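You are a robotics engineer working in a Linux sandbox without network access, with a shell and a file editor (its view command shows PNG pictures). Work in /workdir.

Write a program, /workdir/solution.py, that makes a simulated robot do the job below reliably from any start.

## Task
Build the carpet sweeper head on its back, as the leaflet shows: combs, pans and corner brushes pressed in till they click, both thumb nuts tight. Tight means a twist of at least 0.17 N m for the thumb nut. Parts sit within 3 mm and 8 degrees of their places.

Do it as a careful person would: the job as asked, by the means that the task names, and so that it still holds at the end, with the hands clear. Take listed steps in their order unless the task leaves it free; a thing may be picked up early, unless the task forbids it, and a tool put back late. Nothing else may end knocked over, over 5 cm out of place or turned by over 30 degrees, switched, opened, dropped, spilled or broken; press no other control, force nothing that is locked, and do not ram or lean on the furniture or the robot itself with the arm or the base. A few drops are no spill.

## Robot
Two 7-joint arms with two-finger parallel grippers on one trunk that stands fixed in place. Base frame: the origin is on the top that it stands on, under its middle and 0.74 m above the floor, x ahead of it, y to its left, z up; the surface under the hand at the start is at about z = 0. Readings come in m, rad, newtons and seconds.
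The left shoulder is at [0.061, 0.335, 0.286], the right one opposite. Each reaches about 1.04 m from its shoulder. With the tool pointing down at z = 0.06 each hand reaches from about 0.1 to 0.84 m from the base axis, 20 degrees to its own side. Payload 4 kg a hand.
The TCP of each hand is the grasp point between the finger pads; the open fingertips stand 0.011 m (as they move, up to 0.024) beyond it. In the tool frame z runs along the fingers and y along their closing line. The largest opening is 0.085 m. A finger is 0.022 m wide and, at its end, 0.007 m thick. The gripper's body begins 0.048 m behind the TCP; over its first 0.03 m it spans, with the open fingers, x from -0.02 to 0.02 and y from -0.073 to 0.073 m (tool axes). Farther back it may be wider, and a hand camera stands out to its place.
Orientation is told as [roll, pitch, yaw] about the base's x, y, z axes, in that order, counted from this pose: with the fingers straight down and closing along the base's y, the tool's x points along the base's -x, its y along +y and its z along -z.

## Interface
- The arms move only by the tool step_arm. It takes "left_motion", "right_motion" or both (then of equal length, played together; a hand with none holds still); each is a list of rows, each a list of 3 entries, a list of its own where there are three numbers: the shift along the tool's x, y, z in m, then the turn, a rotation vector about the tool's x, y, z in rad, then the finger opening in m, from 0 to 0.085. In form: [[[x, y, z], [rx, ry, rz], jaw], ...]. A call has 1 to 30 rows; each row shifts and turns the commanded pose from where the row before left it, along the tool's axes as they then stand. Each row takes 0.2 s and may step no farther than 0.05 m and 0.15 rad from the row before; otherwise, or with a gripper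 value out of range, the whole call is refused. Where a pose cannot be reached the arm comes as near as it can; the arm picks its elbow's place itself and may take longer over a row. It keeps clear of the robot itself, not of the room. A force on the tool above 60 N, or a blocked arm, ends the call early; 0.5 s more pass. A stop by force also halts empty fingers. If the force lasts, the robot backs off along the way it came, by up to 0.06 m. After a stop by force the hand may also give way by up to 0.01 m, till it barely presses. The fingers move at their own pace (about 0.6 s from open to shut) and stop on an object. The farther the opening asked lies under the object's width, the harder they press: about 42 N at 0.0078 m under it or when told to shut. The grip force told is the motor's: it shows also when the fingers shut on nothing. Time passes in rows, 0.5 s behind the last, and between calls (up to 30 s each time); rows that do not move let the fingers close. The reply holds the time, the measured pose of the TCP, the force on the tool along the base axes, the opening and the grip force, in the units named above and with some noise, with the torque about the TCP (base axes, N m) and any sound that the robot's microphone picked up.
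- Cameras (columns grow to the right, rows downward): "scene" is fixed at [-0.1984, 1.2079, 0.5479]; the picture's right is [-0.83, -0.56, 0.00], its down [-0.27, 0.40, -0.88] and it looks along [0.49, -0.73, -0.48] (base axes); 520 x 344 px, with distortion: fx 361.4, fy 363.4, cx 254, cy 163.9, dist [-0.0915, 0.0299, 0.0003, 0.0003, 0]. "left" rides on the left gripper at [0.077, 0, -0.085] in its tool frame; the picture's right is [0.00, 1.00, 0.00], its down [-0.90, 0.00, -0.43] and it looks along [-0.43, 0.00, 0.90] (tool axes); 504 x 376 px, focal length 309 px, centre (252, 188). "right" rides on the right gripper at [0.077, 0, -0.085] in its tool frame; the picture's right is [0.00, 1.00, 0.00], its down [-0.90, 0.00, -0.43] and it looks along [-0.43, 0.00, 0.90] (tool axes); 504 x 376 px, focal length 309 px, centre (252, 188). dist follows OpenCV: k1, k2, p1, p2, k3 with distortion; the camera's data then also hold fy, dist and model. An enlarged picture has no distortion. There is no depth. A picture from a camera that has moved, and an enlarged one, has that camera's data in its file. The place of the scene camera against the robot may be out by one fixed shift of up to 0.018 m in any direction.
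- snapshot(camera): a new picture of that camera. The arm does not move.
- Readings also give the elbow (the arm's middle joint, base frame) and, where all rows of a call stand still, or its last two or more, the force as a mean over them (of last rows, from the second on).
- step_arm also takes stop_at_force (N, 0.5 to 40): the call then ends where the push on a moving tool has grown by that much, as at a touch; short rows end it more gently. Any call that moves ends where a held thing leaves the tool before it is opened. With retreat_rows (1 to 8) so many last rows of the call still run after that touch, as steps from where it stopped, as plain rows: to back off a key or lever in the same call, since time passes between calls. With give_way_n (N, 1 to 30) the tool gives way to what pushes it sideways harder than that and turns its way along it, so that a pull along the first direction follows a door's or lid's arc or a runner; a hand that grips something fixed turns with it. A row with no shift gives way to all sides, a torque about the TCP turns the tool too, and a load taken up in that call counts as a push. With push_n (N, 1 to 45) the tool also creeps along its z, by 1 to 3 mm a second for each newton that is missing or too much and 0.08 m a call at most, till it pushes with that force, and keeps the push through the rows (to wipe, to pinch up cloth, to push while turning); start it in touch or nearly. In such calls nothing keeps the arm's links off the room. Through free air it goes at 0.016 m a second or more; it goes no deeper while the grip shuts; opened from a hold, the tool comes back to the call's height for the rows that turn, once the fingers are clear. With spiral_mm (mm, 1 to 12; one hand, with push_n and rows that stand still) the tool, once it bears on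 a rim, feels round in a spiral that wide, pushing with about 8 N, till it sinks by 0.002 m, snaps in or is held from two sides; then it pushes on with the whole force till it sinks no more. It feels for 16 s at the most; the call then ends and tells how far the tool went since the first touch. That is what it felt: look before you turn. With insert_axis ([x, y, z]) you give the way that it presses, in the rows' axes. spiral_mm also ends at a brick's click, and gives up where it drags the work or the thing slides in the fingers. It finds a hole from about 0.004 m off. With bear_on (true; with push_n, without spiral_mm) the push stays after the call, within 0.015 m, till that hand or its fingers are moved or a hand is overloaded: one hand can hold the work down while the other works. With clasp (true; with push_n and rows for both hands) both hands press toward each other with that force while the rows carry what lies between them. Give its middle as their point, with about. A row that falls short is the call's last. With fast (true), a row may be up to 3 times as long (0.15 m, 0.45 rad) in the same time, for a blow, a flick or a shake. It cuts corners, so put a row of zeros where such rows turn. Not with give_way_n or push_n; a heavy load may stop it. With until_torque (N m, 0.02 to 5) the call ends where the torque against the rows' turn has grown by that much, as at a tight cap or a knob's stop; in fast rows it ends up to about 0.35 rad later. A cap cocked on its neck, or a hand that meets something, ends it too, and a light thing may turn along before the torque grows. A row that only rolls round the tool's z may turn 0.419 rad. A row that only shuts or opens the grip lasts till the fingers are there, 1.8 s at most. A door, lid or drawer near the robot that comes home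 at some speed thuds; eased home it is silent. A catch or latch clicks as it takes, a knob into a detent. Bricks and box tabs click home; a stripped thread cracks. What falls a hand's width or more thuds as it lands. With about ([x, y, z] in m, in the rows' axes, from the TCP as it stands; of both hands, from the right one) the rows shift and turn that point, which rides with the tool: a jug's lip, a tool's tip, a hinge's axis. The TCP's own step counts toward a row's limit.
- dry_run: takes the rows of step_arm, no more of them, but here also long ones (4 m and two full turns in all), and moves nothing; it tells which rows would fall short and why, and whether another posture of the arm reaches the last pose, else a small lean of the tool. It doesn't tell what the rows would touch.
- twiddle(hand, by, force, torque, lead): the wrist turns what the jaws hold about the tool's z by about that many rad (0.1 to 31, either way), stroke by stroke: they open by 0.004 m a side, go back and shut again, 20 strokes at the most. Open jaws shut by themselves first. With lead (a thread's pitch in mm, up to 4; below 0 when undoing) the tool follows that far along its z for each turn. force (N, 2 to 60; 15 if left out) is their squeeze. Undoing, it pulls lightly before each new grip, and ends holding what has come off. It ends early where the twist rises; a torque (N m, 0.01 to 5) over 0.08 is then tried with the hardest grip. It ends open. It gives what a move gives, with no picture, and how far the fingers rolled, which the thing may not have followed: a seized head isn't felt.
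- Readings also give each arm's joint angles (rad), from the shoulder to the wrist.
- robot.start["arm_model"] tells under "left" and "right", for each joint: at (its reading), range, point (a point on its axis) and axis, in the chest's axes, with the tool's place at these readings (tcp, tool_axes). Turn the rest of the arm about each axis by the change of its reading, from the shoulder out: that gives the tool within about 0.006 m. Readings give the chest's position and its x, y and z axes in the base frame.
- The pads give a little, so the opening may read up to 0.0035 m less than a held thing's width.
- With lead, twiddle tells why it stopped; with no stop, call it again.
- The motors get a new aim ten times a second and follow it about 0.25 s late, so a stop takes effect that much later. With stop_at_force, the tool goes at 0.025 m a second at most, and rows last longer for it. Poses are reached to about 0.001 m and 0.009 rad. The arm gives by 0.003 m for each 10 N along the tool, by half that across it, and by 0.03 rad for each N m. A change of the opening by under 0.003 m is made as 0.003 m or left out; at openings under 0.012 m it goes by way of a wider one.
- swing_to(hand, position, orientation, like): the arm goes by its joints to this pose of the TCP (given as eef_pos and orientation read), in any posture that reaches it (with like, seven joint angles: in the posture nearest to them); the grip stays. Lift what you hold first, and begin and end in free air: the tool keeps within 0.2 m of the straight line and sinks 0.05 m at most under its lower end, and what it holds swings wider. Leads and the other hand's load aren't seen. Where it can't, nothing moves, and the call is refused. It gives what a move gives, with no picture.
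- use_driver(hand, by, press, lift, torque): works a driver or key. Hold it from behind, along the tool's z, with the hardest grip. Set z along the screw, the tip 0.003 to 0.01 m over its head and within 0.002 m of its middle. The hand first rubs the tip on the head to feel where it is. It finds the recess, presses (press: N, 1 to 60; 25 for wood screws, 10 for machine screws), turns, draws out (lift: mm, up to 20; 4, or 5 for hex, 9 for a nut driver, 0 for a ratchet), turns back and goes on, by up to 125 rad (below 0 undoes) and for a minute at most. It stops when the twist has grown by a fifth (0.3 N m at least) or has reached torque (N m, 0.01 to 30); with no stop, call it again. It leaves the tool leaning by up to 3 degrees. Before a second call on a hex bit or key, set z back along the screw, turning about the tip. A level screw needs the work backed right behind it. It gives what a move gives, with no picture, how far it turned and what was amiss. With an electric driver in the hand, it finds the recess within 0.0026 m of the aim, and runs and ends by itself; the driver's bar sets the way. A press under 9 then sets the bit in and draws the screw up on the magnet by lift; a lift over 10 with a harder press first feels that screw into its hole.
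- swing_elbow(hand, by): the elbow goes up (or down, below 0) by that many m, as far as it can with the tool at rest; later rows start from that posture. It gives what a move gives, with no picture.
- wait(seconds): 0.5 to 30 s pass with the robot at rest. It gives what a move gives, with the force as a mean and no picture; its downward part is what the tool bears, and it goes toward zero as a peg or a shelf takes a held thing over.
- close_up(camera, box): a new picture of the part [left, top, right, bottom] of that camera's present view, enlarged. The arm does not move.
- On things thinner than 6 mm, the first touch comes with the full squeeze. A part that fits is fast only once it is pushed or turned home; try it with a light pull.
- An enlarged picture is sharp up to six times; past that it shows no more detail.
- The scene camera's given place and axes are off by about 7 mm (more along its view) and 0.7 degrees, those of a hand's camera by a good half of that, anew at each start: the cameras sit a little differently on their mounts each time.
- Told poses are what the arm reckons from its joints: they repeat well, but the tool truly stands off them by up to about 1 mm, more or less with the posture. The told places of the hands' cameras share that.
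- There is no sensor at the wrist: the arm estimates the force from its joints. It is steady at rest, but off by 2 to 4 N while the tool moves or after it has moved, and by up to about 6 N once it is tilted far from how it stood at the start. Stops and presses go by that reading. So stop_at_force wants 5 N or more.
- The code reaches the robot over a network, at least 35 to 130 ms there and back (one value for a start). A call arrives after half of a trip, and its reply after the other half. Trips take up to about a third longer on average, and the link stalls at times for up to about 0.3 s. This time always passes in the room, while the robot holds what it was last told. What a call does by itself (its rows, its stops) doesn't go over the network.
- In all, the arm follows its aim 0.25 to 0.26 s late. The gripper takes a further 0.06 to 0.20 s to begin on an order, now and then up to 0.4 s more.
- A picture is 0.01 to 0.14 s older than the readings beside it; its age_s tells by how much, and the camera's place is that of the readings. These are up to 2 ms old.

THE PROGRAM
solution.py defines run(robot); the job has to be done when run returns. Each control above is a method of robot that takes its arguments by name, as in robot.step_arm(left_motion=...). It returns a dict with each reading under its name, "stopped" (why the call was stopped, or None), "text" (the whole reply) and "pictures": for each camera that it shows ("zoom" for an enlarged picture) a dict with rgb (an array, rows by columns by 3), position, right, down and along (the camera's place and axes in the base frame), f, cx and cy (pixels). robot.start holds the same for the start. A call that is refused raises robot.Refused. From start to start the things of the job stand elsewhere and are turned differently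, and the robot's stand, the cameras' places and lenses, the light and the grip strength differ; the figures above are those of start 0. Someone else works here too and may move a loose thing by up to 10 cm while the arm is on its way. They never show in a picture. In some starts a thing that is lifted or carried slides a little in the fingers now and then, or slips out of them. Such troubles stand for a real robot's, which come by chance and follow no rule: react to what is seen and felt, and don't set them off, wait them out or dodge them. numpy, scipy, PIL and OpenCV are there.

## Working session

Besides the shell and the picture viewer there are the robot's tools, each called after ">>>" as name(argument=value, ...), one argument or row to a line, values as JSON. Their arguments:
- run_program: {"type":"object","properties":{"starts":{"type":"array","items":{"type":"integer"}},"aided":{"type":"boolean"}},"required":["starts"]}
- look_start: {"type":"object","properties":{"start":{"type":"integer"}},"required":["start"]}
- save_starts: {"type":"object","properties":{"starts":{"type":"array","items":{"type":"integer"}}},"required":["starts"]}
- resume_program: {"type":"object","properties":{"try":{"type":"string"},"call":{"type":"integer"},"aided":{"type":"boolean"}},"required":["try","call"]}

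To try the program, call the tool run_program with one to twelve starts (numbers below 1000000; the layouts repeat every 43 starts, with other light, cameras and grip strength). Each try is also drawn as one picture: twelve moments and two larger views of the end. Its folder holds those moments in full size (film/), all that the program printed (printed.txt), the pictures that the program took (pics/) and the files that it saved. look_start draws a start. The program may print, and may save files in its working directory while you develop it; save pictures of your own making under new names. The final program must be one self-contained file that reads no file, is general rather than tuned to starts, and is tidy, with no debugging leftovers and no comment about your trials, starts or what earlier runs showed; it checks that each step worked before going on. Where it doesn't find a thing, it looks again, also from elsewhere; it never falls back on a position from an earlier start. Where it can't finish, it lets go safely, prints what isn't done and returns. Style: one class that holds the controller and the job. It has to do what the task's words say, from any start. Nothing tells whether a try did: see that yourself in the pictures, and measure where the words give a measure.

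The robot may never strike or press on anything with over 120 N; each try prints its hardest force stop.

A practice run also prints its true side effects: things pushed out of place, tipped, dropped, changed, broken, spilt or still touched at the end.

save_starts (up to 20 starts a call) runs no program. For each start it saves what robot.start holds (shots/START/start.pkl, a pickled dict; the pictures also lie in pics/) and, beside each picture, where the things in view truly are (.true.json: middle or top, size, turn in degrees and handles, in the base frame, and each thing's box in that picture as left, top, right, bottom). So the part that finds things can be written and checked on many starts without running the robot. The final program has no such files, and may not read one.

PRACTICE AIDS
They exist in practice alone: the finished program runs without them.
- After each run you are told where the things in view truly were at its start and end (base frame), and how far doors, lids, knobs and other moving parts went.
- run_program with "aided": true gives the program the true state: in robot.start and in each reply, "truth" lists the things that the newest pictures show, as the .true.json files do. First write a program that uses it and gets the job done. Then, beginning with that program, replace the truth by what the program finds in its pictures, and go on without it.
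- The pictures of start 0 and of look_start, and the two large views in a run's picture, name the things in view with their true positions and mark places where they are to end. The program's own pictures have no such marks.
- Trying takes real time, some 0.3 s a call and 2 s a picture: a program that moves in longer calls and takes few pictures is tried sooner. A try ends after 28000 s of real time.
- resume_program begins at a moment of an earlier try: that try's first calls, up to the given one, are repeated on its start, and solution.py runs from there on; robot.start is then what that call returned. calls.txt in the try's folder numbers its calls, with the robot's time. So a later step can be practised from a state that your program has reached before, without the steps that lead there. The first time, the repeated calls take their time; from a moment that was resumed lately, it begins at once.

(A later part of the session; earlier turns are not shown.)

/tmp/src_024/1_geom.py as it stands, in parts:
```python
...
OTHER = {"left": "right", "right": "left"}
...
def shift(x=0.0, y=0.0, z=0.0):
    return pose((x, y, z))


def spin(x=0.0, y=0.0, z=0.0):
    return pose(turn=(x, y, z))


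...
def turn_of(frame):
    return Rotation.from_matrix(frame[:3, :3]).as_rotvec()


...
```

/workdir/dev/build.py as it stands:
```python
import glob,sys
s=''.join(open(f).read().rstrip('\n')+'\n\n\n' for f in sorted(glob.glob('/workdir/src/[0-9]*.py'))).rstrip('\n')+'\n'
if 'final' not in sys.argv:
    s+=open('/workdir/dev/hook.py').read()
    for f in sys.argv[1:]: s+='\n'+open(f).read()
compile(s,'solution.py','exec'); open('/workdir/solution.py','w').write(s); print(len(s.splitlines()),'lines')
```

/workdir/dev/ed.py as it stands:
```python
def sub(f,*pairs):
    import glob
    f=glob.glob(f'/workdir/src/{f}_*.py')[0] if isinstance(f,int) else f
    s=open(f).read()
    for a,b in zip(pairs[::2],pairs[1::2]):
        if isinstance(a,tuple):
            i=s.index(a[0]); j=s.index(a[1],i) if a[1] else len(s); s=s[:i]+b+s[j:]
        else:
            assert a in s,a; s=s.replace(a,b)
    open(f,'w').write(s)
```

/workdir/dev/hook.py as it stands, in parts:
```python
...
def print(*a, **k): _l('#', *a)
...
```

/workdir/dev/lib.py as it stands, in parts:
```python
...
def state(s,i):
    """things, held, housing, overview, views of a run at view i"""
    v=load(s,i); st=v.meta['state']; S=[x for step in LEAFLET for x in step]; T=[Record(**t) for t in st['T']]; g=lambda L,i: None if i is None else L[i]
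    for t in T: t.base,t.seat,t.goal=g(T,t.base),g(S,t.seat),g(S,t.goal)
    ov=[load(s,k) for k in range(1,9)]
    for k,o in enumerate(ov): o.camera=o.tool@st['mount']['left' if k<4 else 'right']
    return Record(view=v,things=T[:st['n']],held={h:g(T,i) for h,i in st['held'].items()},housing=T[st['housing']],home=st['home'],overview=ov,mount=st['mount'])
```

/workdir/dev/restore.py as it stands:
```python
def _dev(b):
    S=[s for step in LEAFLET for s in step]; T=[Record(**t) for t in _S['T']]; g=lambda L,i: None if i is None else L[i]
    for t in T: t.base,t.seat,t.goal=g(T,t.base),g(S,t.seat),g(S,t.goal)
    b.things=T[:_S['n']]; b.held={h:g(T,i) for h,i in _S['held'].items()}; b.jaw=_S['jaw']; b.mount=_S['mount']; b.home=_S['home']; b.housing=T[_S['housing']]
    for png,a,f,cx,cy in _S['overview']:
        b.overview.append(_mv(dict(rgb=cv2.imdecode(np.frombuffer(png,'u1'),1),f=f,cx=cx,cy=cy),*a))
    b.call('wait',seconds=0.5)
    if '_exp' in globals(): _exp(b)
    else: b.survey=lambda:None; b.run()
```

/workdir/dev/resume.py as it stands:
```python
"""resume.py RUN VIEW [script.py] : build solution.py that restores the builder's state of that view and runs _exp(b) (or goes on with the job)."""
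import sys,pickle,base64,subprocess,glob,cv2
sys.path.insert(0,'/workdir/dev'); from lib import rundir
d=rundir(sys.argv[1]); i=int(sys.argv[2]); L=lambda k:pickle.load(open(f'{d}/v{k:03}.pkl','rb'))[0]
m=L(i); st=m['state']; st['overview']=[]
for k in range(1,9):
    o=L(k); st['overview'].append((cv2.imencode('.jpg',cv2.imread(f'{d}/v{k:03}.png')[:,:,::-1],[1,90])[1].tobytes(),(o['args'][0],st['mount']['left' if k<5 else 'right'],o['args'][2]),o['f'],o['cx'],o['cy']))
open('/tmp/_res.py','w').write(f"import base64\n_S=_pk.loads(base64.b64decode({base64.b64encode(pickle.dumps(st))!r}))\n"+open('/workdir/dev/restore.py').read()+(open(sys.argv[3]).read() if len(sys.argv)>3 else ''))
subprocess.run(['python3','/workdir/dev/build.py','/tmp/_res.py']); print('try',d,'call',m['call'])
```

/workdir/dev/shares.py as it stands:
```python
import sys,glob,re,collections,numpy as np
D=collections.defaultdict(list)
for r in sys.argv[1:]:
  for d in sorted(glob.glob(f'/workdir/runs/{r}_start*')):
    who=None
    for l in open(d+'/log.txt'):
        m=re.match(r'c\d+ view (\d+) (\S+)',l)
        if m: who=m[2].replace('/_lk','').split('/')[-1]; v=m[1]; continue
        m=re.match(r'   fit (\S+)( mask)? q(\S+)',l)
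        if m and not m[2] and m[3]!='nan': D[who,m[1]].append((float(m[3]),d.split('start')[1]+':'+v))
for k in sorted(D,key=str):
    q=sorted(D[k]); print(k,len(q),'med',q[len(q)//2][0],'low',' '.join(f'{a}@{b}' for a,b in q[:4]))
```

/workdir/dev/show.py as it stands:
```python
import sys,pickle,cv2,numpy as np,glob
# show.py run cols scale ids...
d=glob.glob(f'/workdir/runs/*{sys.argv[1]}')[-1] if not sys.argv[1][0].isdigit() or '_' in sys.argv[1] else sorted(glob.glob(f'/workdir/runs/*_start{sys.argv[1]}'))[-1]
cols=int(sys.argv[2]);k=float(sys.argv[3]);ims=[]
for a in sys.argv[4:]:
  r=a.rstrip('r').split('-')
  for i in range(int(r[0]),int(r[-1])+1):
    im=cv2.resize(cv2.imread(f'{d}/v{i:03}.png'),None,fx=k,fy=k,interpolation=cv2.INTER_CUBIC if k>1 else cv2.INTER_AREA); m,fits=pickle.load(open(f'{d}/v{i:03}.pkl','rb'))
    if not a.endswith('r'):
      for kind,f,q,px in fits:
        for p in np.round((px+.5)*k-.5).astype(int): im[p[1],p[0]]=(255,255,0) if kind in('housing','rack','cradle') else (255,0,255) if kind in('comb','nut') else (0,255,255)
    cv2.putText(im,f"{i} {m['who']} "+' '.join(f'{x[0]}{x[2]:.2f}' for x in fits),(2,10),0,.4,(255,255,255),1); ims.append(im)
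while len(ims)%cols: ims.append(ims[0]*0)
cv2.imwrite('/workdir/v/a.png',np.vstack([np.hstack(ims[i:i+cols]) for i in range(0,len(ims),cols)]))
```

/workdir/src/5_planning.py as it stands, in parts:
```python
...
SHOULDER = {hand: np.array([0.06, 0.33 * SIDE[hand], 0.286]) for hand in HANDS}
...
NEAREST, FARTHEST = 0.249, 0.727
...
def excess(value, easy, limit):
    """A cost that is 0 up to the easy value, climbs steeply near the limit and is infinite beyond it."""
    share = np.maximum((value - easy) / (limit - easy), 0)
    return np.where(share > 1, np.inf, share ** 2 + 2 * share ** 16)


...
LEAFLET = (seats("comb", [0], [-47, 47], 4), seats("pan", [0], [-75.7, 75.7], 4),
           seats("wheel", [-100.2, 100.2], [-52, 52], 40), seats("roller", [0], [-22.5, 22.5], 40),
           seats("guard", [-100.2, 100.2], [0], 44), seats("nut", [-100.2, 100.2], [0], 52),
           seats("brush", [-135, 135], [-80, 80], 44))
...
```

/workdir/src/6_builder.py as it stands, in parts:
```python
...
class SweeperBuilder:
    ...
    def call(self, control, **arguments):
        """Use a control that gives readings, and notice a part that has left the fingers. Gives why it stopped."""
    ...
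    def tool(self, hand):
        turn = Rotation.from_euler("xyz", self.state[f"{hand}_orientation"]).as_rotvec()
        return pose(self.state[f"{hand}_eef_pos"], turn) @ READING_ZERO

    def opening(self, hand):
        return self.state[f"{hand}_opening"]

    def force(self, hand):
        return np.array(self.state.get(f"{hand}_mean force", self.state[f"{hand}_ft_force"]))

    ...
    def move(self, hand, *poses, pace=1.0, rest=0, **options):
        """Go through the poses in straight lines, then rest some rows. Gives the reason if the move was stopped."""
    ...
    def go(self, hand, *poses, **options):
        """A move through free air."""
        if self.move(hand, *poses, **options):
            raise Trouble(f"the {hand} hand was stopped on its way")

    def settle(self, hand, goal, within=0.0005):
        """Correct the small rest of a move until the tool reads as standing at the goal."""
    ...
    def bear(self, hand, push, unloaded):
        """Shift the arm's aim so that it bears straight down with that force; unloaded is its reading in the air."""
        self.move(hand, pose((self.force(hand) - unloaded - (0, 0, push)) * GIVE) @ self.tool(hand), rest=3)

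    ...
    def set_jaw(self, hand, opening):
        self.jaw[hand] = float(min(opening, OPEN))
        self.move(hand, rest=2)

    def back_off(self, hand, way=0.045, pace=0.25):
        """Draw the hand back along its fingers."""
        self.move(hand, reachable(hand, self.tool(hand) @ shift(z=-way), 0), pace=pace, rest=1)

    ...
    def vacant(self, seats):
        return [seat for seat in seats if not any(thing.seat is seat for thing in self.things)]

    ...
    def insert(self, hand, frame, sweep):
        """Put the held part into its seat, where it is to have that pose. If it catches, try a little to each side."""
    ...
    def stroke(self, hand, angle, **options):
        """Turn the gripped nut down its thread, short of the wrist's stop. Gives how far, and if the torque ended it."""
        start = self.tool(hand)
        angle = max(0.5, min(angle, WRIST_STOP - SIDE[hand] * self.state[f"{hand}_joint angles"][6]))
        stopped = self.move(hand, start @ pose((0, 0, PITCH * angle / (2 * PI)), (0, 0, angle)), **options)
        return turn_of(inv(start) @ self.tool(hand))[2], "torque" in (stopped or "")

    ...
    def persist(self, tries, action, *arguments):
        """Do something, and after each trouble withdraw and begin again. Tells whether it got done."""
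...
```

```bash
cd /workdir; grep MAP runs/027_start20/log.txt; rm -rf runs/027_* runs/026_*; python3 dev/resume.py 024_start16 89
```

```text
# MAP left 0.03
# MAP -0.15 ...|...|...|...|...|...|
# MAP -0.2 AA.|...|...|...|...|...|
# MAP -0.25 AAA|AAA|...|...|...|...|
# MAP -0.3 AAA|AAA|A..|...|...|...|
# MAP -0.35 AAA|AAA|AA.|...|...|   |
# MAP left 0.14
# MAP -0.15 ...|...|...|...|...|...|
# MAP -0.2 AA.|...|...|...|...|...|
# MAP -0.25 AAA|AAA|...|...|...|...|
# MAP -0.3 AAA|AAA|A..|...|...|...|
# MAP -0.35 AAA|AAA|AA.|...|   |   |
# MAP right 0.03
# MAP -0.15 ...|...|...|...|...|...|
# MAP -0.2 AA.|...|...|...|...|...|
# MAP -0.25 AAA|AAA|A..|...|...|...|
# MAP -0.3 AAA|AAA|A..|...|...|...|
# MAP -0.35 AAA|AAA|AA.|...|...|   |
# MAP right 0.14
# MAP -0.15 ...|...|...|...|...|...|
# MAP -0.2 AA.|...|...|...|...|...|
# MAP -0.25 AAA|AAA|A..|...|...|...|
# MAP -0.3 AAA|AAA|A..|...|...|...|
# MAP -0.35 AAA|AAA|AA.|...|   |   |
2087 lines
try /workdir/runs/024_start16 call 501
```

```bash
cd /workdir; python3 - <<'EOF'
import sys; sys.path.insert(0,'dev')
from ed import sub
sub(5,'''    return (excess(span, 0.68, FARTHEST) + excess(span, 0.29, NEAREST) + excess(bend, 1.7, 1.98) + excess(bend, 0.5, 0.25)
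''','''    neighbour = norm((wrist + SHOULDER[hand] - SHOULDER[OTHER[hand]])[..., :2], axis=-1)
    return (excess(span, 0.68, FARTHEST) + excess(span, 0.29, NEAREST) + excess(neighbour, 0.24, 0.175)
            + excess(bend, 1.7, 1.98) + excess(bend, 0.5, 0.25)
''')
EOF
cat > /tmp/x_nutonly.py <<'EOF'
def _exp(b):
    step=LEAFLET[5]
    while b.vacant(step):
        if not b.persist(10,b.fill_a_seat,step): break
EOF
python3 dev/resume.py 024_start16 89 /tmp/x_nutonly.py
```

```text
2093 lines
try /workdir/runs/024_start16 call 501
```

>>> resume_program(
  try="runs/024_start16",
  call=501,
  aided=true,
)

```text
start 16: the program ran to its end; ended at 1347 s after 165 calls; force stops 0; side effects: none; picture: runs/028_start16/film.png
truly, at the start (base frame, m): sweeper housing middle [0.297, 0.142, 0.03], turned 99.0 degrees; brush roller middle [0.176, 0.483, 0.028], turned -107.0 degrees; wheel guard middle [0.39, -0.085, 0.004], turned -90.0 degrees; brush roller middle [0.245, 0.462, 0.028], turned -107.0 degrees; wheel guard middle [0.329, -0.201, 0.004], turned 176.0 degrees; sweeper wheel middle [0.213, -0.074, 0.03], turned -106.0 degrees; sweeper wheel middle [0.199, -0.124, 0.03], turned -106.0 degrees; sweeper wheel middle [0.185, -0.174, 0.03], turned -106.0 degrees; sweeper wheel middle [0.17, -0.224, 0.03], turned -106.0 degrees; brush comb middle [0.461, 0.266, 0.019], turned -91.0 degrees; dust pan middle [0.375, 0.417, 0.02], turned -93.0 degrees; thumb nut middle [0.307, -0.334, 0.005], turned -67.0 degrees; brush comb middle [0.459, 0.073, 0.019], turned -89.0 degrees; dust pan middle [0.49, 0.457, 0.02], turned 107.0 degrees; thumb nut middle [0.437, -0.25, 0.005], turned -63.0 degrees; corner brush middle [0.456, -0.149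, 0.01], turned -17.0 degrees
truly, at the end (base frame, m): sweeper housing middle [0.302, 0.146, 0.03], turned 96.0 degrees; brush roller middle [0.324, 0.149, 0.04], turned 96.0 degrees; wheel guard middle [0.291, 0.246, 0.048], turned -85.0 degrees; brush roller middle [0.279, 0.145, 0.04], turned 96.0 degrees; wheel guard middle [0.312, 0.047, 0.048], turned -84.0 degrees; sweeper wheel middle [0.24, 0.241, 0.04], turned -84.0 degrees; sweeper wheel middle [0.26, 0.041, 0.04], turned -85.0 degrees; sweeper wheel middle [0.343, 0.25, 0.04], turned -85.0 degrees; sweeper wheel middle [0.363, 0.052, 0.04], turned -85.0 degrees; brush comb middle [0.348, 0.151, 0.023], turned -84.0 degrees; dust pan middle [0.226, 0.139, 0.024], turned -84.0 degrees; thumb nut middle [0.312, 0.047, 0.057], turned -50.0 degrees; brush comb middle [0.255, 0.142, 0.023], turned -84.0 degrees; dust pan middle [0.377, 0.154, 0.024], turned 96.0 degrees; thumb nut middle [0.292, 0.246, 0.057], turned 161.0 degrees; corner brush middle [0.456, -0.149, 0.01], turned -17.0 degrees
# Trouble: the housing is not in its place.
 real 681
```

```bash
cd /workdir; cut -c1-230 runs/028_start16/log.txt | grep -v "^   fit" | awk 'NR<45 || /stop|Trouble|twist|view/' 
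```

```text
c1 t950 r _dev n0 [ 187.  -706.7  420.2] F [1.27, 0.19, 3.46] o85.1 g0 
c3 t954 l insert/take_aim/travel n10 [350.3  82.9 178.3] F [-0.5, -1.7, -0.3] o23.9 g50 
c4 view 1 _exp/insert/take_aim
# Trouble: the housing is not in its place.
c5 t956 l _dev/_exp/withdraw n1 [350.3  82.8 178.4] F [-0.25, -1.72, -0.21] o23.9 g49 
c7 t962 l sweep/look_at/travel n26 [274.1 143.2 315.2] F [0.0, -1.1, -1.0] o23.9 g50 
c8 view 2 find_again/sweep/look_at
c10 t971 l sweep/park/travel n29 [184.9 706.  421.2] F [1.9, -0.7, 0.4] o23.9 g49 
c12 t979 r find_again/sweep/travel n30 [269.5   5.9 420.5] F [-0.8, -1.0, 0.3] o85.1 g0 
c13 t980 r find_again/sweep/travel n4 [185.9  45.2 420.3] F [-0.6, 0.3, 0.7] o85.1 g0 
c14 view 3 _exp/find_again/sweep
c16 t990 r _exp/park/travel n30 [ 269.5 -665.8  420.5] F [-0.2, -0.4, 3.1] o85.1 g0 
c17 t991 r _exp/park/travel n4 [ 186.1 -706.1  419.9] F [2.3, -0.1, 2.0] o85.1 g0 
c19 t998 l insert/take_aim/travel n25 [352.   83.4 179.3] F [-0.5, 0.0, 0.2] o23.9 g50 
c20 view 4 _exp/insert/take_aim
c21 t1001 l _exp/insert/take_aim n7 [309.9  42.7  90.8] F [-0.6, -0.6, 0.5] o23.9 g50 
c22 view 5 _exp/insert/take_aim
c24 t1003 l _lw/lower/touch_down n3 [310.1  42.6  91.1] F [-0.61, -0.77, 0.43] o23.9 g49 
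c25 t1005 l lower/touch_down/feel n9 [310.3  42.2  85.3] F [-0.9, -1.5, 0.9] o23.2 g50 stopped in row 6 (left hand): the force on the tool changed by as much as was asked; the commanded pose now lies on the row's line, as far alon
c26 t1006 l lower/touch_down/bear n4 [310.5  42.1  85.3] F [-1.04, -1.18, 3.09] o23.2 g50 
c27 t1023 l insert/_lw/lower n2 [310.4  46.6  82.6] F [-0.12, -0.83, 5.87] o23.2 g50 the left tool went since the first touch: [-0.0002, 0.0045, -0.0028]
#    lower nut True [0.8 3.5 4.1]
c28 t1025 l insert/tighten/stroke n17 [310.4  46.4  82.5] F [-0.2, -0.5, 0.5] o23.2 g50 stopped in row 3 (left hand): the torque grew by the amount asked; the commanded pose is now the measured one
c29 t1026 l insert/tighten/set_jaw n2 [310.4  46.4  82.4] F [-0.02, -0.96, 0.44] o29.9 g0 
c30 t1027 l _exp/insert/tighten n3 [310.7  46.5  80. ] F [0.9, -0.1, 0.5] o29.9 g0 
c31 t1029 l tighten/shut/set_jaw n2 [310.8  46.2  80.2] F [1.04, -0.14, 0.49] o24.8 g49 
c32 t1030 l tighten/twist/bear n4 [310.8  46.2  80.2] F [-0.25, 2.12, 10.79] o24.8 g50 
c33 t1036 l tighten/twist/stroke n29 [310.4  46.8  79.8] F [-0.4, 1.0, 10.3] o24.8 g50 
c34 t1038 l tighten/twist/bear n4 [310.5  46.9  79.8] F [0.57, -0.38, 2.62] o24.8 g50 
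c35 t1039 l insert/tighten/set_jaw n2 [310.5  46.9  79.8] F [0.36, -0.17, 2.35] o30.4 g0 
c36 t1041 l _exp/insert/tighten n7 [310.3  46.   81. ] F [-0.9, -0.9, 0.7] o30.4 g0 
c37 t1043 l tighten/shut/set_jaw n2 [310.4  46.4  80.1] F [-0.57, -0.98, 0.45] o24.8 g50 
c38 t1047 l insert/tighten/stroke n17 [310.2  46.7  79.8] F [-0.3, -1.1, -1.4] o24.8 g50 
c39 t1049 l insert/tighten/set_jaw n2 [310.3  46.3  80. ] F [-0.38, -0.68, -0.68] o29.7 g0 
c40 t1054 l _exp/insert/tighten n18 [310.6  46.6  80.8] F [-1.1, -0.7, -0.8] o29.7 g0 
c41 t1055 l tighten/shut/set_jaw n2 [310.7  46.4  80.8] F [-0.89, -1.28, -0.94] o24.8 g50 
c42 t1056 l insert/tighten/stroke n17 [310.6  46.2  80.7] F [-0.5, -0.6, 1.5] o24.8 g50 stopped in row 3 (left hand): the torque grew by the amount asked; the commanded pose is now the measured one
c43 t1058 l insert/tighten/set_jaw n2 [310.6  46.2  80.7] F [-0.56, -0.37, 1.08] o29.7 g0 
c44 t1059 l _exp/insert/tighten n4 [310.8  46.7  79.9] F [0.7, -1.0, 2.3] o29.7 g0 
c45 t1060 l tighten/shut/set_jaw n2 [310.7  46.5  79.9] F [0.51, -1.11, 2.3] o24.4 g50 
c46 t1062 l tighten/twist/bear n4 [310.7  46.5  79.8] F [-0.92, 0.93, 12.48] o24.4 g50 
c47 t1068 l tighten/twist/stroke n29 [311.1  45.8  79.1] F [-0.1, -0.8, 11.1] o23.2 g50 
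c48 t1070 l tighten/twist/bear n4 [311.1  45.8  79.1] F [0.75, -2.95, 4.26] o23.2 g50 
c49 t1071 l insert/tighten/set_jaw n2 [310.7  46.6  78.2] F [0.58, -1.05, 2.16] o29.9 g0 
c60 t1105 l insert/tighten/stroke n17 [310.6  46.4  79.8] F [0.5, -0.3, 0.5] o23.2 g50 stopped in row 16 (left hand): the torque grew by the amount asked; the commanded pose is now the measured one
c64 t1113 l tighten/twist/bear n4 [311.1  46.4  79.3] F [-0.87, 1.0, 11.24] o24.8 g50 
c65 t1119 l tighten/twist/stroke n29 [310.4  46.9  78.9] F [-1.1, 2.4, 9.5] o24.4 g50 
c66 t1121 l tighten/twist/bear n4 [310.5  46.9  78.9] F [0.72, -0.93, 1.49] o24.4 g50 
c70 t1127 l insert/tighten/stroke n17 [310.3  46.6  80.4] F [-0.9, -0.9, 0.5] o24.4 g50 stopped in row 3 (left hand): the torque grew by the amount asked; the commanded pose is now the measured one
c74 t1132 l tighten/twist/bear n4 [310.4  46.9  80.1] F [-1.39, 0.93, 10.87] o24.4 g50 
c75 t1143 l tighten/twist/stroke n29 [310.2  47.7  79.2] F [0.6, 4.2, 11.3] o23.2 g50 
c76 t1144 l tighten/twist/bear n4 [310.2  47.7  79.2] F [2.14, 0.47, 0.72] o23.2 g50 
c85 t1163 l insert/tighten/stroke n17 [310.5  46.9  81.7] F [0.7, -0.2, 0.4] o23.2 g50 stopped in row 3 (left hand): the torque grew by the amount asked; the commanded pose is now the measured one
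c89 t1168 l tighten/twist/bear n4 [310.4  46.5  80. ] F [-1.99, 1.21, 10.08] o24.8 g50 
c90 t1174 l tighten/twist/stroke n29 [310.3  46.8  79.6] F [-2.5, 2.0, 10.8] o24.8 g50 
c91 t1176 l tighten/twist/bear n4 [310.3  46.8  79.7] F [-1.11, -0.3, 1.11] o24.4 g49 
c99 t1197 l insert/tighten/stroke n17 [310.2  47.3  80.6] F [-1.6, 0.1, 1.3] o24.8 g50 stopped in row 10 (left hand): the torque grew by the amount asked; the commanded pose is now the measured one
c103 t1204 l tighten/twist/bear n4 [311.1  46.7  79.7] F [-0.44, 1.47, 11.21] o23.2 g49 
c104 t1210 l tighten/twist/stroke n29 [310.7  46.9  79.4] F [-0.2, 2.2, 8.2] o23.2 g50 
c105 t1212 l tighten/twist/bear n4 [310.7  46.9  79.4] F [0.39, 1.03, 3.86] o23.2 g50 
c121 t1252 l insert/tighten/stroke n17 [310.6  46.7  79.6] F [0.8, -0.3, 1.4] o23.2 g50 stopped in row 8 (left hand): the torque grew by the amount asked; the commanded pose is now the measured one
c125 t1258 l tighten/twist/bear n4 [310.2  46.2  80.8] F [-0.02, -0.56, 10.49] o24.4 g50 
c126 t1265 l tighten/twist/stroke n29 [309.8  47.3  80. ] F [-2.5, 1.5, 10.1] o24.4 g50 
c127 t1266 l tighten/twist/bear n4 [309.8  47.3  80.1] F [-1.2, -1.35, 1.49] o24.4 g49 
c131 t1272 l insert/tighten/stroke n17 [309.7  46.4  81.1] F [1.0, -0.6, 1.6] o24.8 g50 stopped in row 3 (left hand): the torque grew by the amount asked; the commanded pose is now the measured one
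c135 t1277 l tighten/twist/bear n4 [310.5  46.2  80. ] F [0.03, -0.23, 10.49] o24.8 g50 
c136 t1285 l tighten/twist/stroke n29 [310.2  46.9  79.7] F [-2.1, 4.1, 9.7] o24.8 g50 
c137 t1286 l tighten/twist/bear n4 [310.2  46.9  79.7] F [-0.57, 0.98, 1.9] o24.8 g50 
c141 t1295 l insert/tighten/stroke n17 [310.6  47.1  79.4] F [-0.4, 1.2, 0.9] o24.8 g50 stopped in row 11 (left hand): the torque grew by the amount asked; the commanded pose is now the measured one
c145 t1302 l tighten/twist/bear n4 [311.   46.3  80.7] F [0.21, -0.36, 9.94] o24.8 g50 
c146 t1308 l tighten/twist/stroke n29 [310.7  46.8  80.3] F [-1.5, -0.1, 10.8] o24.8 g50 
c147 t1309 l tighten/twist/bear n4 [310.7  46.8  80.3] F [-0.57, -1.56, 0.89] o24.8 g50 
c155 t1332 l insert/tighten/stroke n17 [310.2  46.6  79. ] F [-0.7, 1.4, 1.5] o24.4 g50 stopped in row 15 (left hand): the torque grew by the amount asked; the commanded pose is now the measured one
c159 t1339 l tighten/twist/bear n4 [310.6  46.5  80.4] F [-0.2, 1.02, 10.16] o23.7 g49 
c160 t1341 l tighten/twist/stroke n29 [310.7  46.6  80. ] F [0.1, -0.4, 1.2] o23.2 g50 stopped in row 5 (left hand): the torque grew by the amount asked; the commanded pose is now the measured one
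c161 t1342 l tighten/twist/bear n4 [310.7  46.7  80. ] F [0.22, -0.36, 1.14] o23.2 g50 
c165 view 6 insert/tighten/confirm
```

```bash
cd /workdir; sed -n 3,16p runs/028_start16/log.txt | cut -c1-200; python3 dev/show.py 028_start16 2 1.5 1 4; cat > /tmp/x_t.py <<'EOF'
def _dev(b):
    h='left'; b.call('wait',seconds=.5); b.jaw[h]=0.03; b.set_jaw(h,0.032); ready=b.tool(h)
    def tq(): return round(b.state[h+'_torque'][2],3)
    b.go(h,shift(z=.03)@ready,rest=1); up=b.tool(h)
    for pace,lim in ((0.2,0.08),(0.2,0.12),(0.2,0.16),(0.2,0.2),(1,0.2),(1,0.25)):
        o=[]
        for k in range(6):
            b.go(h,up,rest=1); b.set_jaw(h,0.032); t0=tq(); a,s=b.stroke(h,0.85 if pace<1 else 2,pace=pace,until_torque=lim); o.append((round(a,2),s,t0,tq()))
        print('FREE',pace,lim,o)
    b.go(h,up,ready,rest=1); b.settle(h,ready); b.set_jaw(h,0); u=b.force(h); print('T0',tq())
    b.bear(h,25,u); print('T1',tq()); s=b.tool(h)
    for k in range(24):
        b.move(h,b.tool(h)@spin(z=.06),pace=.2,push_n=25,rest=2); print('RAMP',round(turn_of(inv(s)@b.tool(h))[2],3),tq(),b.force(h),b.sounds,[ (t['turn'] if 'turn' in t else t) for t in (b.robot.truth or []) if 'housing' in t['name']])
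        if abs(tq())>1.6: break
    b.set_jaw(h,.032); b.back_off(h)
EOF
python3 dev/build.py /tmp/x_t.py
```

```text
c4 view 1 _exp/insert/take_aim
   fit ? q0.87 [ 0.2  0.1 -0.2] [-0.  -0.5  0. ]
   fit housing mask q0.30 [-1.4 -8.4 -2. ] [ 0.  -0.4 -0. ]
   fit housing q0.68 [1.5 8.1 0.6] [-0.   0.2 -0. ]
   fit housing mask q0.35 [-1.7 -1.9 -2. ] [-0.1 -0.3  0.7]
   fit housing q0.69 [1.7 1.5 0.6] [-0.   0.1 -0.7]
# Trouble: the housing is not in its place.
c5 t956 l _dev/_exp/withdraw n1 [350.3  82.8 178.4] F [-0.25, -1.72, -0.21] o23.9 g49 
c7 t962 l sweep/look_at/travel n26 [274.1 143.2 315.2] F [0.0, -1.1, -1.0] o23.9 g50 
c8 view 2 find_again/sweep/look_at
c10 t971 l sweep/park/travel n29 [184.9 706.  421.2] F [1.9, -0.7, 0.4] o23.9 g49 
c12 t979 r find_again/sweep/travel n30 [269.5   5.9 420.5] F [-0.8, -1.0, 0.3] o85.1 g0 
c13 t980 r find_again/sweep/travel n4 [185.9  45.2 420.3] F [-0.6, 0.3, 0.7] o85.1 g0 
c14 view 3 _exp/find_again/sweep
2093 lines
```

>>> resume_program(
  try="runs/028_start16",
  call=161,
  aided=true,
)

```text
start 16: the program ran to its end; ended at 616 s after 145 calls; force stops 0; side effects: none; picture: runs/029_start16/film.png
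truly, at the start (base frame, m): sweeper housing middle [0.297, 0.142, 0.03], turned 99.0 degrees; brush roller middle [0.176, 0.483, 0.028], turned -107.0 degrees; wheel guard middle [0.39, -0.085, 0.004], turned -90.0 degrees; brush roller middle [0.245, 0.462, 0.028], turned -107.0 degrees; wheel guard middle [0.329, -0.201, 0.004], turned 176.0 degrees; sweeper wheel middle [0.213, -0.074, 0.03], turned -106.0 degrees; sweeper wheel middle [0.199, -0.124, 0.03], turned -106.0 degrees; sweeper wheel middle [0.185, -0.174, 0.03], turned -106.0 degrees; sweeper wheel middle [0.17, -0.224, 0.03], turned -106.0 degrees; brush comb middle [0.461, 0.266, 0.019], turned -91.0 degrees; dust pan middle [0.375, 0.417, 0.02], turned -93.0 degrees; thumb nut middle [0.307, -0.334, 0.005], turned -67.0 degrees; brush comb middle [0.459, 0.073, 0.019], turned -89.0 degrees; dust pan middle [0.49, 0.457, 0.02], turned 107.0 degrees; thumb nut middle [0.437, -0.25, 0.005], turned -63.0 degrees; corner brush middle [0.456, -0.149, 0.01], turned -17.0 degrees
truly, at the end (base frame, m): sweeper housing middle [0.248, 0.057, 0.03], turned 19.0 degrees; brush roller middle [0.176, 0.483, 0.028], turned -107.0 degrees; wheel guard middle [0.39, -0.086, 0.004], turned -89.0 degrees; brush roller middle [0.245, 0.462, 0.028], turned -107.0 degrees; wheel guard middle [0.329, -0.201, 0.004], turned 176.0 degrees; sweeper wheel middle [0.11, -0.079, 0.03], turned -71.0 degrees; sweeper wheel middle [0.126, -0.128, 0.03], turned -71.0 degrees; sweeper wheel middle [0.143, -0.177, 0.03], turned -71.0 degrees; sweeper wheel middle [0.158, -0.227, 0.03], turned -71.0 degrees; brush comb middle [0.264, 0.013, 0.023], turned -161.0 degrees; dust pan middle [0.223, 0.128, 0.024], turned -161.0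 degrees; thumb nut middle [0.307, -0.334, 0.005], turned -67.0 degrees; brush comb middle [0.233, 0.101, 0.023], turned -161.0 degrees; dust pan middle [0.273, -0.015, 0.024], turned 19.0 degrees; thumb nut middle [0.437, -0.25, 0.005], turned -63.0 degrees; corner brush middle [0.456, -0.149, 0.01], turned -17.0 degrees
aw': 27.0, 'tilt': 0, 'foot_top_z': [0.0, 0.061]}]
# RAMP 1.344 0.92 [-0.76  2.26 24.96] snap [{'name': 'sweeper housing', 'centre': [0.253, 0.06, 0.03], 'size': [0.3, 0.202, 0.06], 'yaw': 23.0, 'tilt': 0, 'foot_top_z': [0.0, 0.061]}]
# RAMP 1.412 0.82 [-0.7   2.28 25.28] snap [{'name': 'sweeper housing', 'centre': [0.249, 0.057, 0.03], 'size': [0.3, 0.202, 0.06], 'yaw': 19.0, 'tilt': 0, 'foot_top_z': [0.0, 0.061]}]
 real 269
```

View /workdir/v/a.png

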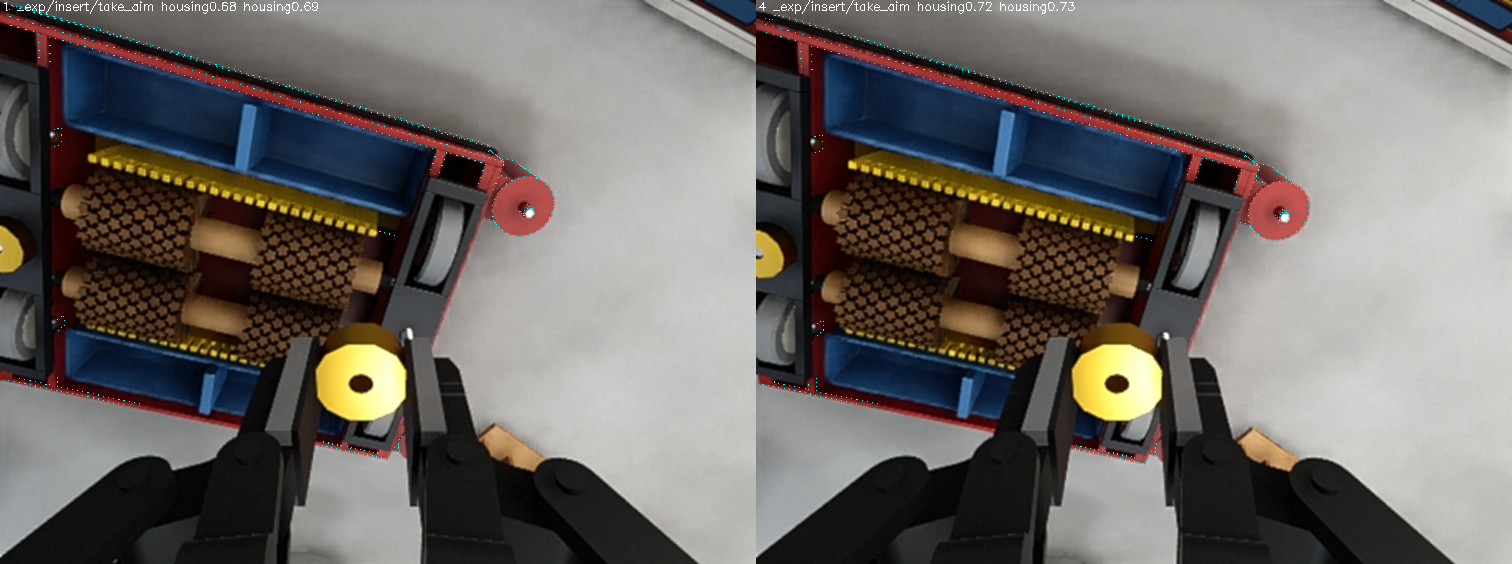

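```bash
cd /workdir; grep "FREE" runs/029_start16/log.txt | cut -c1-300; tail -8 runs/028_start16/calls.txt | cut -c1-150; python3 dev/shares.py 024 | cut -c1-200
```

```text
# FREE 0.2 0.08 [(np.float64(0.85), False, -0.06, -0.03), (np.float64(0.26), True, -0.02, 0.06), (np.float64(0.02), True, -0.01, -0.08), (np.float64(0.21), True, -0.08, 0.07), (np.float64(0.85), False, -0.01, -0.1), (np.float64(0.03), True, -0.07, -0.07)]
# FREE 0.2 0.12 [(np.float64(0.85), False, -0.03, -0.04), (np.float64(0.85), False, -0.07, -0.05), (np.float64(0.06), True, -0.11, 0.08), (np.float64(0.85), False, -0.07, -0.14), (np.float64(0.65), True, -0.05, 0.05), (np.float64(0.11), True, -0.11, -0.08)]
# FREE 0.2 0.16 [(np.float64(0.85), False, -0.03, 0.1), (np.float64(0.86), False, 0.0, -0.06), (np.float64(0.85), False, -0.09, 0.01), (np.float64(0.24), True, -0.14, 0.03), (np.float64(0.85), False, -0.14, -0.04), (np.float64(0.85), False, -0.09, -0.11)]
# FREE 0.2 0.2 [(np.float64(0.85), False, -0.1, -0.01), (np.float64(0.64), True, -0.1, 0.02), (np.float64(0.85), False, -0.02, -0.1), (np.float64(0.85), False, -0.05, -0.07), (np.float64(0.85), False, -0.02, -0.01), (np.float64(0.85), False, -0.03, -0.01)]
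# FREE 1 0.2 [(np.float64(2.0), False, -0.13, -0.09), (np.float64(2.0), False, -0.01, -0.06), (np.float64(2.0), False, -0.04, -0.06), (np.float64(2.0), False, -0.05, 0.0), (np.float64(2.0), False, -0.04, -0.14), (np.float64(2.0), False, -0.03, -0.09)]
# FREE 1 0.25 [(np.float64(2.0), False, -0.02, -0.1), (np.float64(2.0), False, -0.03, -0.07), (np.float64(2.0), False, -0.07, -0.01), (np.float64(2.0), False, -0.13, -0.07), (np.float64(2.0), False, -0.08, -0.04), (np.float64(2.0), False, -0.07, -0.04)]
659 1338.0 s step_arm
660 1339.4 s step_arm
661 1340.9 s step_arm
662 1342.3 s step_arm
663 1343.6 s step_arm
664 1345.2 s step_arm
665 1346.9 s step_arm
666 1347.0 s snapshot
('confirm', 'guard') 24 med 0.91 low 0.82@17:89 0.84@15:70 0.85@4:76 0.86@22:98
('confirm', 'housing') 234 med 0.88 low 0.65@4:82 0.66@4:82 0.67@17:52 0.68@17:52
('confirm', 'nut') 21 med 0.94 low 0.77@22:104 0.8@5:95 0.82@18:90 0.87@18:84
('confirm', 'roller') 24 med 0.75 low 0.5@22:86 0.61@15:64 0.63@5:71 0.65@22:80
('confirm', 'wheel') 48 med 0.72 low 0.59@15:52 0.62@22:62 0.64@4:40 0.65@15:40
('grip', 'brush') 84 med 0.5 low 0.27@5:138 0.29@5:171 0.3@5:135 0.33@5:162
('grip', 'comb') 28 med 0.97 low 0.65@5:16 0.71@22:16 0.83@12:11 0.83@18:16
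('grip', 'guard') 24 med 0.91 low 0.78@4:73 0.79@16:69 0.8@22:95 0.82@15:67
('grip', 'housing') 2 med 1.0 low 0.78@7:81 1.0@17:92
('grip', 'nut') 33 med 0.97 low 0.76@17:119 0.82@16:152 0.82@17:112 0.86@22:101
('grip', 'pan') 25 med 0.77 low 0.49@22:48 0.61@17:21 0.63@22:43 0.65@7:23
('grip', 'roller') 25 med 0.66 low 0.54@22:83 0.55@7:63 0.56@19:61 0.58@17:74
('grip', 'wheel') 48 med 0.87 low 0.57@22:59 0.65@19:53 0.71@15:31 0.73@22:71
('hand_over', 'comb') 4 med 0.99 low 0.5@22:17 0.94@19:17 0.99@12:17 0.99@7:17
('look_at', 'housing') 17 med 0.85 low 0.55@16:146 0.68@16:139 0.73@16:104 0.73@16:132
('survey', '?') 24 med 0.85 low 0.78@14:8 0.78@17:4 0.8@19:8 0.82@22:4
('take', 'brush') 336 med 0.88 low 0.0@15:105 0.0@15:105 0.0@5:102 0.0@5:102
('take', 'comb') 100 med 0.91 low 0.57@22:9 0.57@22:9 0.72@4:9 0.72@4:9
('take', 'cradle') 96 med 0.93 low 0.72@17:54 0.75@17:54 0.81@19:60 0.82@17:53
('take', 'guard') 96 med 0.97 low 0.87@15:65 0.87@15:65 0.88@5:79 0.89@14:65
('take', 'housing') 36 med 0.9 low 0.76@7:80 0.77@7:80 0.86@16:140 0.86@16:140
('take', 'nut') 116 med 0.97 low 0.79@4:83 0.79@4:83 0.81@5:91 0.81@5:91
('take', 'pan') 102 med 0.83 low 0.0@22:36 0.0@22:36 0.7@18:20 0.7@7:22
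('take', 'rack') 192 med 0.87 low 0.71@22:58 0.72@22:58 0.73@22:51 0.74@22:51
('take', 'roller') 50 med 0.8 low 0.66@22:82 0.67@17:73 0.68@5:67 0.68@7:62
('take', 'wheel') 96 med 0.73 low 0.53@15:47 0.54@4:47 0.58@15:42 0.59@15:48
('take_aim', '?') 473 med 0.87 low 0.21@19:100 0.22@19:100 0.28@14:97 0.32@14:97
('take_aim', 'housing') 667 med 0.87 low 0.32@12:92 0.37@16:153 0.38@22:34 0.54@16:71
```

```bash
cd /workdir; rm -rf runs/029_*; cat > /tmp/x_t.py <<'EOF'
def _dev(b):
    h='left'; b.call('wait',seconds=.5); b.jaw[h]=0.03; b.set_jaw(h,0.032); ready=b.tool(h)
    def tq(): return round(b.state[h+'_torque'][2],3)
    b.settle(h,ready); b.set_jaw(h,0); u=b.force(h); print('T0',tq(),b.opening(h))
    b.bear(h,25,u); print('T1',tq()); s=b.tool(h)
    for k in range(30):
        b.move(h,b.tool(h)@spin(z=.05),pace=.2,push_n=25,rest=2); print('RAMP',round(turn_of(inv(s)@b.tool(h))[2],3),tq(),b.force(h),b.opening(h),b.sounds,[(t['name'][:7],t['yaw']) for t in (b.robot.truth or []) if 'housing' in t['name'] or 'nut' in t['name']])
        if abs(tq())>1.6: break
    b.set_jaw(h,.032); b.back_off(h)
EOF
python3 dev/build.py /tmp/x_t.py
```

```text
2087 lines
```

>>> resume_program(
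  try="runs/028_start16",
  call=662,
  aided=true,
)

```text
start 16: the program ran to its end; ended at 1394 s after 36 calls; force stops 0; side effects: none; picture: runs/030_start16/film.png
truly, at the start (base frame, m): sweeper housing middle [0.297, 0.142, 0.03], turned 99.0 degrees; brush roller middle [0.176, 0.483, 0.028], turned -107.0 degrees; wheel guard middle [0.39, -0.085, 0.004], turned -90.0 degrees; brush roller middle [0.245, 0.462, 0.028], turned -107.0 degrees; wheel guard middle [0.329, -0.201, 0.004], turned 176.0 degrees; sweeper wheel middle [0.213, -0.074, 0.03], turned -106.0 degrees; sweeper wheel middle [0.199, -0.124, 0.03], turned -106.0 degrees; sweeper wheel middle [0.185, -0.174, 0.03], turned -106.0 degrees; sweeper wheel middle [0.17, -0.224, 0.03], turned -106.0 degrees; brush comb middle [0.461, 0.266, 0.019], turned -91.0 degrees; dust pan middle [0.375, 0.417, 0.02], turned -93.0 degrees; thumb nut middle [0.307, -0.334, 0.005], turned -67.0 degrees; brush comb middle [0.459, 0.073, 0.019], turned -89.0 degrees; dust pan middle [0.49, 0.457, 0.02], turned 107.0 degrees; thumb nut middle [0.437, -0.25, 0.005], turned -63.0 degrees; corner brush middle [0.456, -0.149, 0.01], turned -17.0 degrees
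truly, at the end (base frame, m): sweeper housing middle [0.301, 0.147, 0.03], turned 96.0 degrees; brush roller middle [0.324, 0.15, 0.04], turned 96.0 degrees; wheel guard middle [0.291, 0.247, 0.048], turned -85.0 degrees; brush roller middle [0.279, 0.146, 0.04], turned 96.0 degrees; wheel guard middle [0.311, 0.048, 0.048], turned -84.0 degrees; sweeper wheel middle [0.239, 0.242, 0.04], turned -84.0 degrees; sweeper wheel middle [0.259, 0.042, 0.04], turned -85.0 degrees; sweeper wheel middle [0.343, 0.251, 0.04], turned -85.0 degrees; sweeper wheel middle [0.362, 0.053, 0.04], turned -85.0 degrees; brush comb middle [0.348, 0.152, 0.023], turned -84.0 degrees; dust pan middle [0.226, 0.14, 0.024], turned -85.0 degrees; thumb nut middle [0.311, 0.048, 0.057], turned -58.0 degrees; brush comb middle [0.254, 0.143, 0.023], turned -84.0 degrees; dust pan middle [0.376, 0.155, 0.024], turned 96.0 degrees; thumb nut middle [0.291, 0.247, 0.057], turned 161.0 degrees; corner brush middle [0.456, -0.149, 0.01], turned -17.0 degrees
RAMP 1.332 0.1 [ 4.71 -4.22 24.23] 0.0248  [('sweeper', 96.0), ('thumb n', -58.0), ('thumb n', 161.0)]
# RAMP 1.39 0.08 [ 4.51 -4.12 24.42] 0.0248  [('sweeper', 96.0), ('thumb n', -58.0), ('thumb n', 161.0)]
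# RAMP 1.438 0.17 [ 2.81 -3.93 25.86] 0.0248  [('sweeper', 96.0), ('thumb n', -58.0), ('thumb n', 161.0)]
# RAMP 1.493 0.16 [ 3.44 -4.29 24.54] 0.0244  [('sweeper', 96.0), ('thumb n', -58.0), ('thumb n', 161.0)]
 real 189
```

```bash
cd /workdir; grep "^# " runs/030_start16/log.txt | cut -c1-170
```

```text
# T0 -0.02 0.0232
# T1 -0.07
# RAMP 0.035 0.3 [-4.42  4.03 24.35] 0.0232  [('sweeper', 96.0), ('thumb n', -50.0), ('thumb n', 161.0)]
# RAMP 0.082 0.4 [-5.35  2.82 25.14] 0.0237  [('sweeper', 96.0), ('thumb n', -51.0), ('thumb n', 161.0)]
# RAMP 0.131 0.44 [-5.42  3.18 25.16] 0.0237  [('sweeper', 96.0), ('thumb n', -53.0), ('thumb n', 161.0)]
# RAMP 0.182 0.33 [-3.76  2.87 23.56] 0.0239  [('sweeper', 96.0), ('thumb n', -54.0), ('thumb n', 161.0)]
# RAMP 0.236 0.35 [-3.25  3.86 24.62] 0.0239  [('sweeper', 96.0), ('thumb n', -55.0), ('thumb n', 161.0)]
# RAMP 0.28 0.32 [-3.13  4.64 25.52] 0.0244  [('sweeper', 96.0), ('thumb n', -56.0), ('thumb n', 161.0)]
# RAMP 0.326 0.52 [-2.07  5.57 23.72] 0.0244  [('sweeper', 96.0), ('thumb n', -58.0), ('thumb n', 161.0)]
# RAMP 0.377 0.65 [-3.39  5.72 26.15] 0.0244  [('sweeper', 96.0), ('thumb n', -58.0), ('thumb n', 161.0)]
# RAMP 0.43 0.44 [-2.71  4.96 25.05] 0.0248  [('sweeper', 96.0), ('thumb n', -58.0), ('thumb n', 161.0)]
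# RAMP 0.477 0.27 [-2.2   3.15 25.63] 0.0248  [('sweeper', 96.0), ('thumb n', -58.0), ('thumb n', 161.0)]
# RAMP 0.534 0.28 [-1.02  3.3  24.97] 0.0248  [('sweeper', 96.0), ('thumb n', -58.0), ('thumb n', 161.0)]
# RAMP 0.582 0.28 [-0.52  3.2  24.7 ] 0.0248  [('sweeper', 96.0), ('thumb n', -58.0), ('thumb n', 161.0)]
# RAMP 0.639 0.3 [ 0.36  2.15 24.25] 0.0248  [('sweeper', 96.0), ('thumb n', -58.0), ('thumb n', 161.0)]
# RAMP 0.69 0.2 [ 0.7   2.96 25.68] 0.0248  [('sweeper', 96.0), ('thumb n', -58.0), ('thumb n', 161.0)]
# RAMP 0.74 0.03 [ 2.44  3.87 25.23] 0.0244  [('sweeper', 96.0), ('thumb n', -58.0), ('thumb n', 161.0)]
# RAMP 0.791 0.02 [ 2.61  2.9  26.27] 0.0239  [('sweeper', 96.0), ('thumb n', -58.0), ('thumb n', 161.0)]
# RAMP 0.84 -0.01 [ 3.99  0.91 24.2 ] 0.0239  [('sweeper', 96.0), ('thumb n', -58.0), ('thumb n', 161.0)]
# RAMP 0.896 -0.2 [ 4.09  0.72 25.48] 0.0232  [('sweeper', 96.0), ('thumb n', -58.0), ('thumb n', 161.0)]
# RAMP 0.931 0.42 [ 3.64 -0.19 25.04] 0.0232  [('sweeper', 96.0), ('thumb n', -58.0), ('thumb n', 161.0)]
# RAMP 0.976 0.75 [ 2.82  0.08 24.79] 0.0232  [('sweeper', 96.0), ('thumb n', -58.0), ('thumb n', 161.0)]
# RAMP 1.018 0.77 [ 3.43 -0.21 26.12] 0.0237  [('sweeper', 96.0), ('thumb n', -58.0), ('thumb n', 161.0)]
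# RAMP 1.074 0.55 [ 0.92 -2.36 24.52] 0.0239  [('sweeper', 96.0), ('thumb n', -58.0), ('thumb n', 161.0)]
# RAMP 1.126 0.46 [ 1.11 -1.68 25.31] 0.0244  [('sweeper', 96.0), ('thumb n', -58.0), ('thumb n', 161.0)]
# RAMP 1.178 0.6 [ 2.57 -1.6  24.32] 0.0248  [('sweeper', 96.0), ('thumb n', -58.0), ('thumb n', 161.0)]
# RAMP 1.232 0.62 [ 3.14 -2.18 24.67] 0.0248  [('sweeper', 96.0), ('thumb n', -58.0), ('thumb n', 161.0)]
# RAMP 1.28 0.46 [ 2.99 -2.11 25.85] 0.0248  [('sweeper', 96.0), ('thumb n', -58.0), ('thumb n', 161.0)]
# RAMP 1.332 0.1 [ 4.71 -4.22 24.23] 0.0248  [('sweeper', 96.0), ('thumb n', -58.0), ('thumb n', 161.0)]
# RAMP 1.39 0.08 [ 4.51 -4.12 24.42] 0.0248  [('sweeper', 96.0), ('thumb n', -58.0), ('thumb n', 161.0)]
# RAMP 1.438 0.17 [ 2.81 -3.93 25.86] 0.0248  [('sweeper', 96.0), ('thumb n', -58.0), ('thumb n', 161.0)]
# RAMP 1.493 0.16 [ 3.44 -4.29 24.54] 0.0244  [('sweeper', 96.0), ('thumb n', -58.0), ('thumb n', 161.0)]
```

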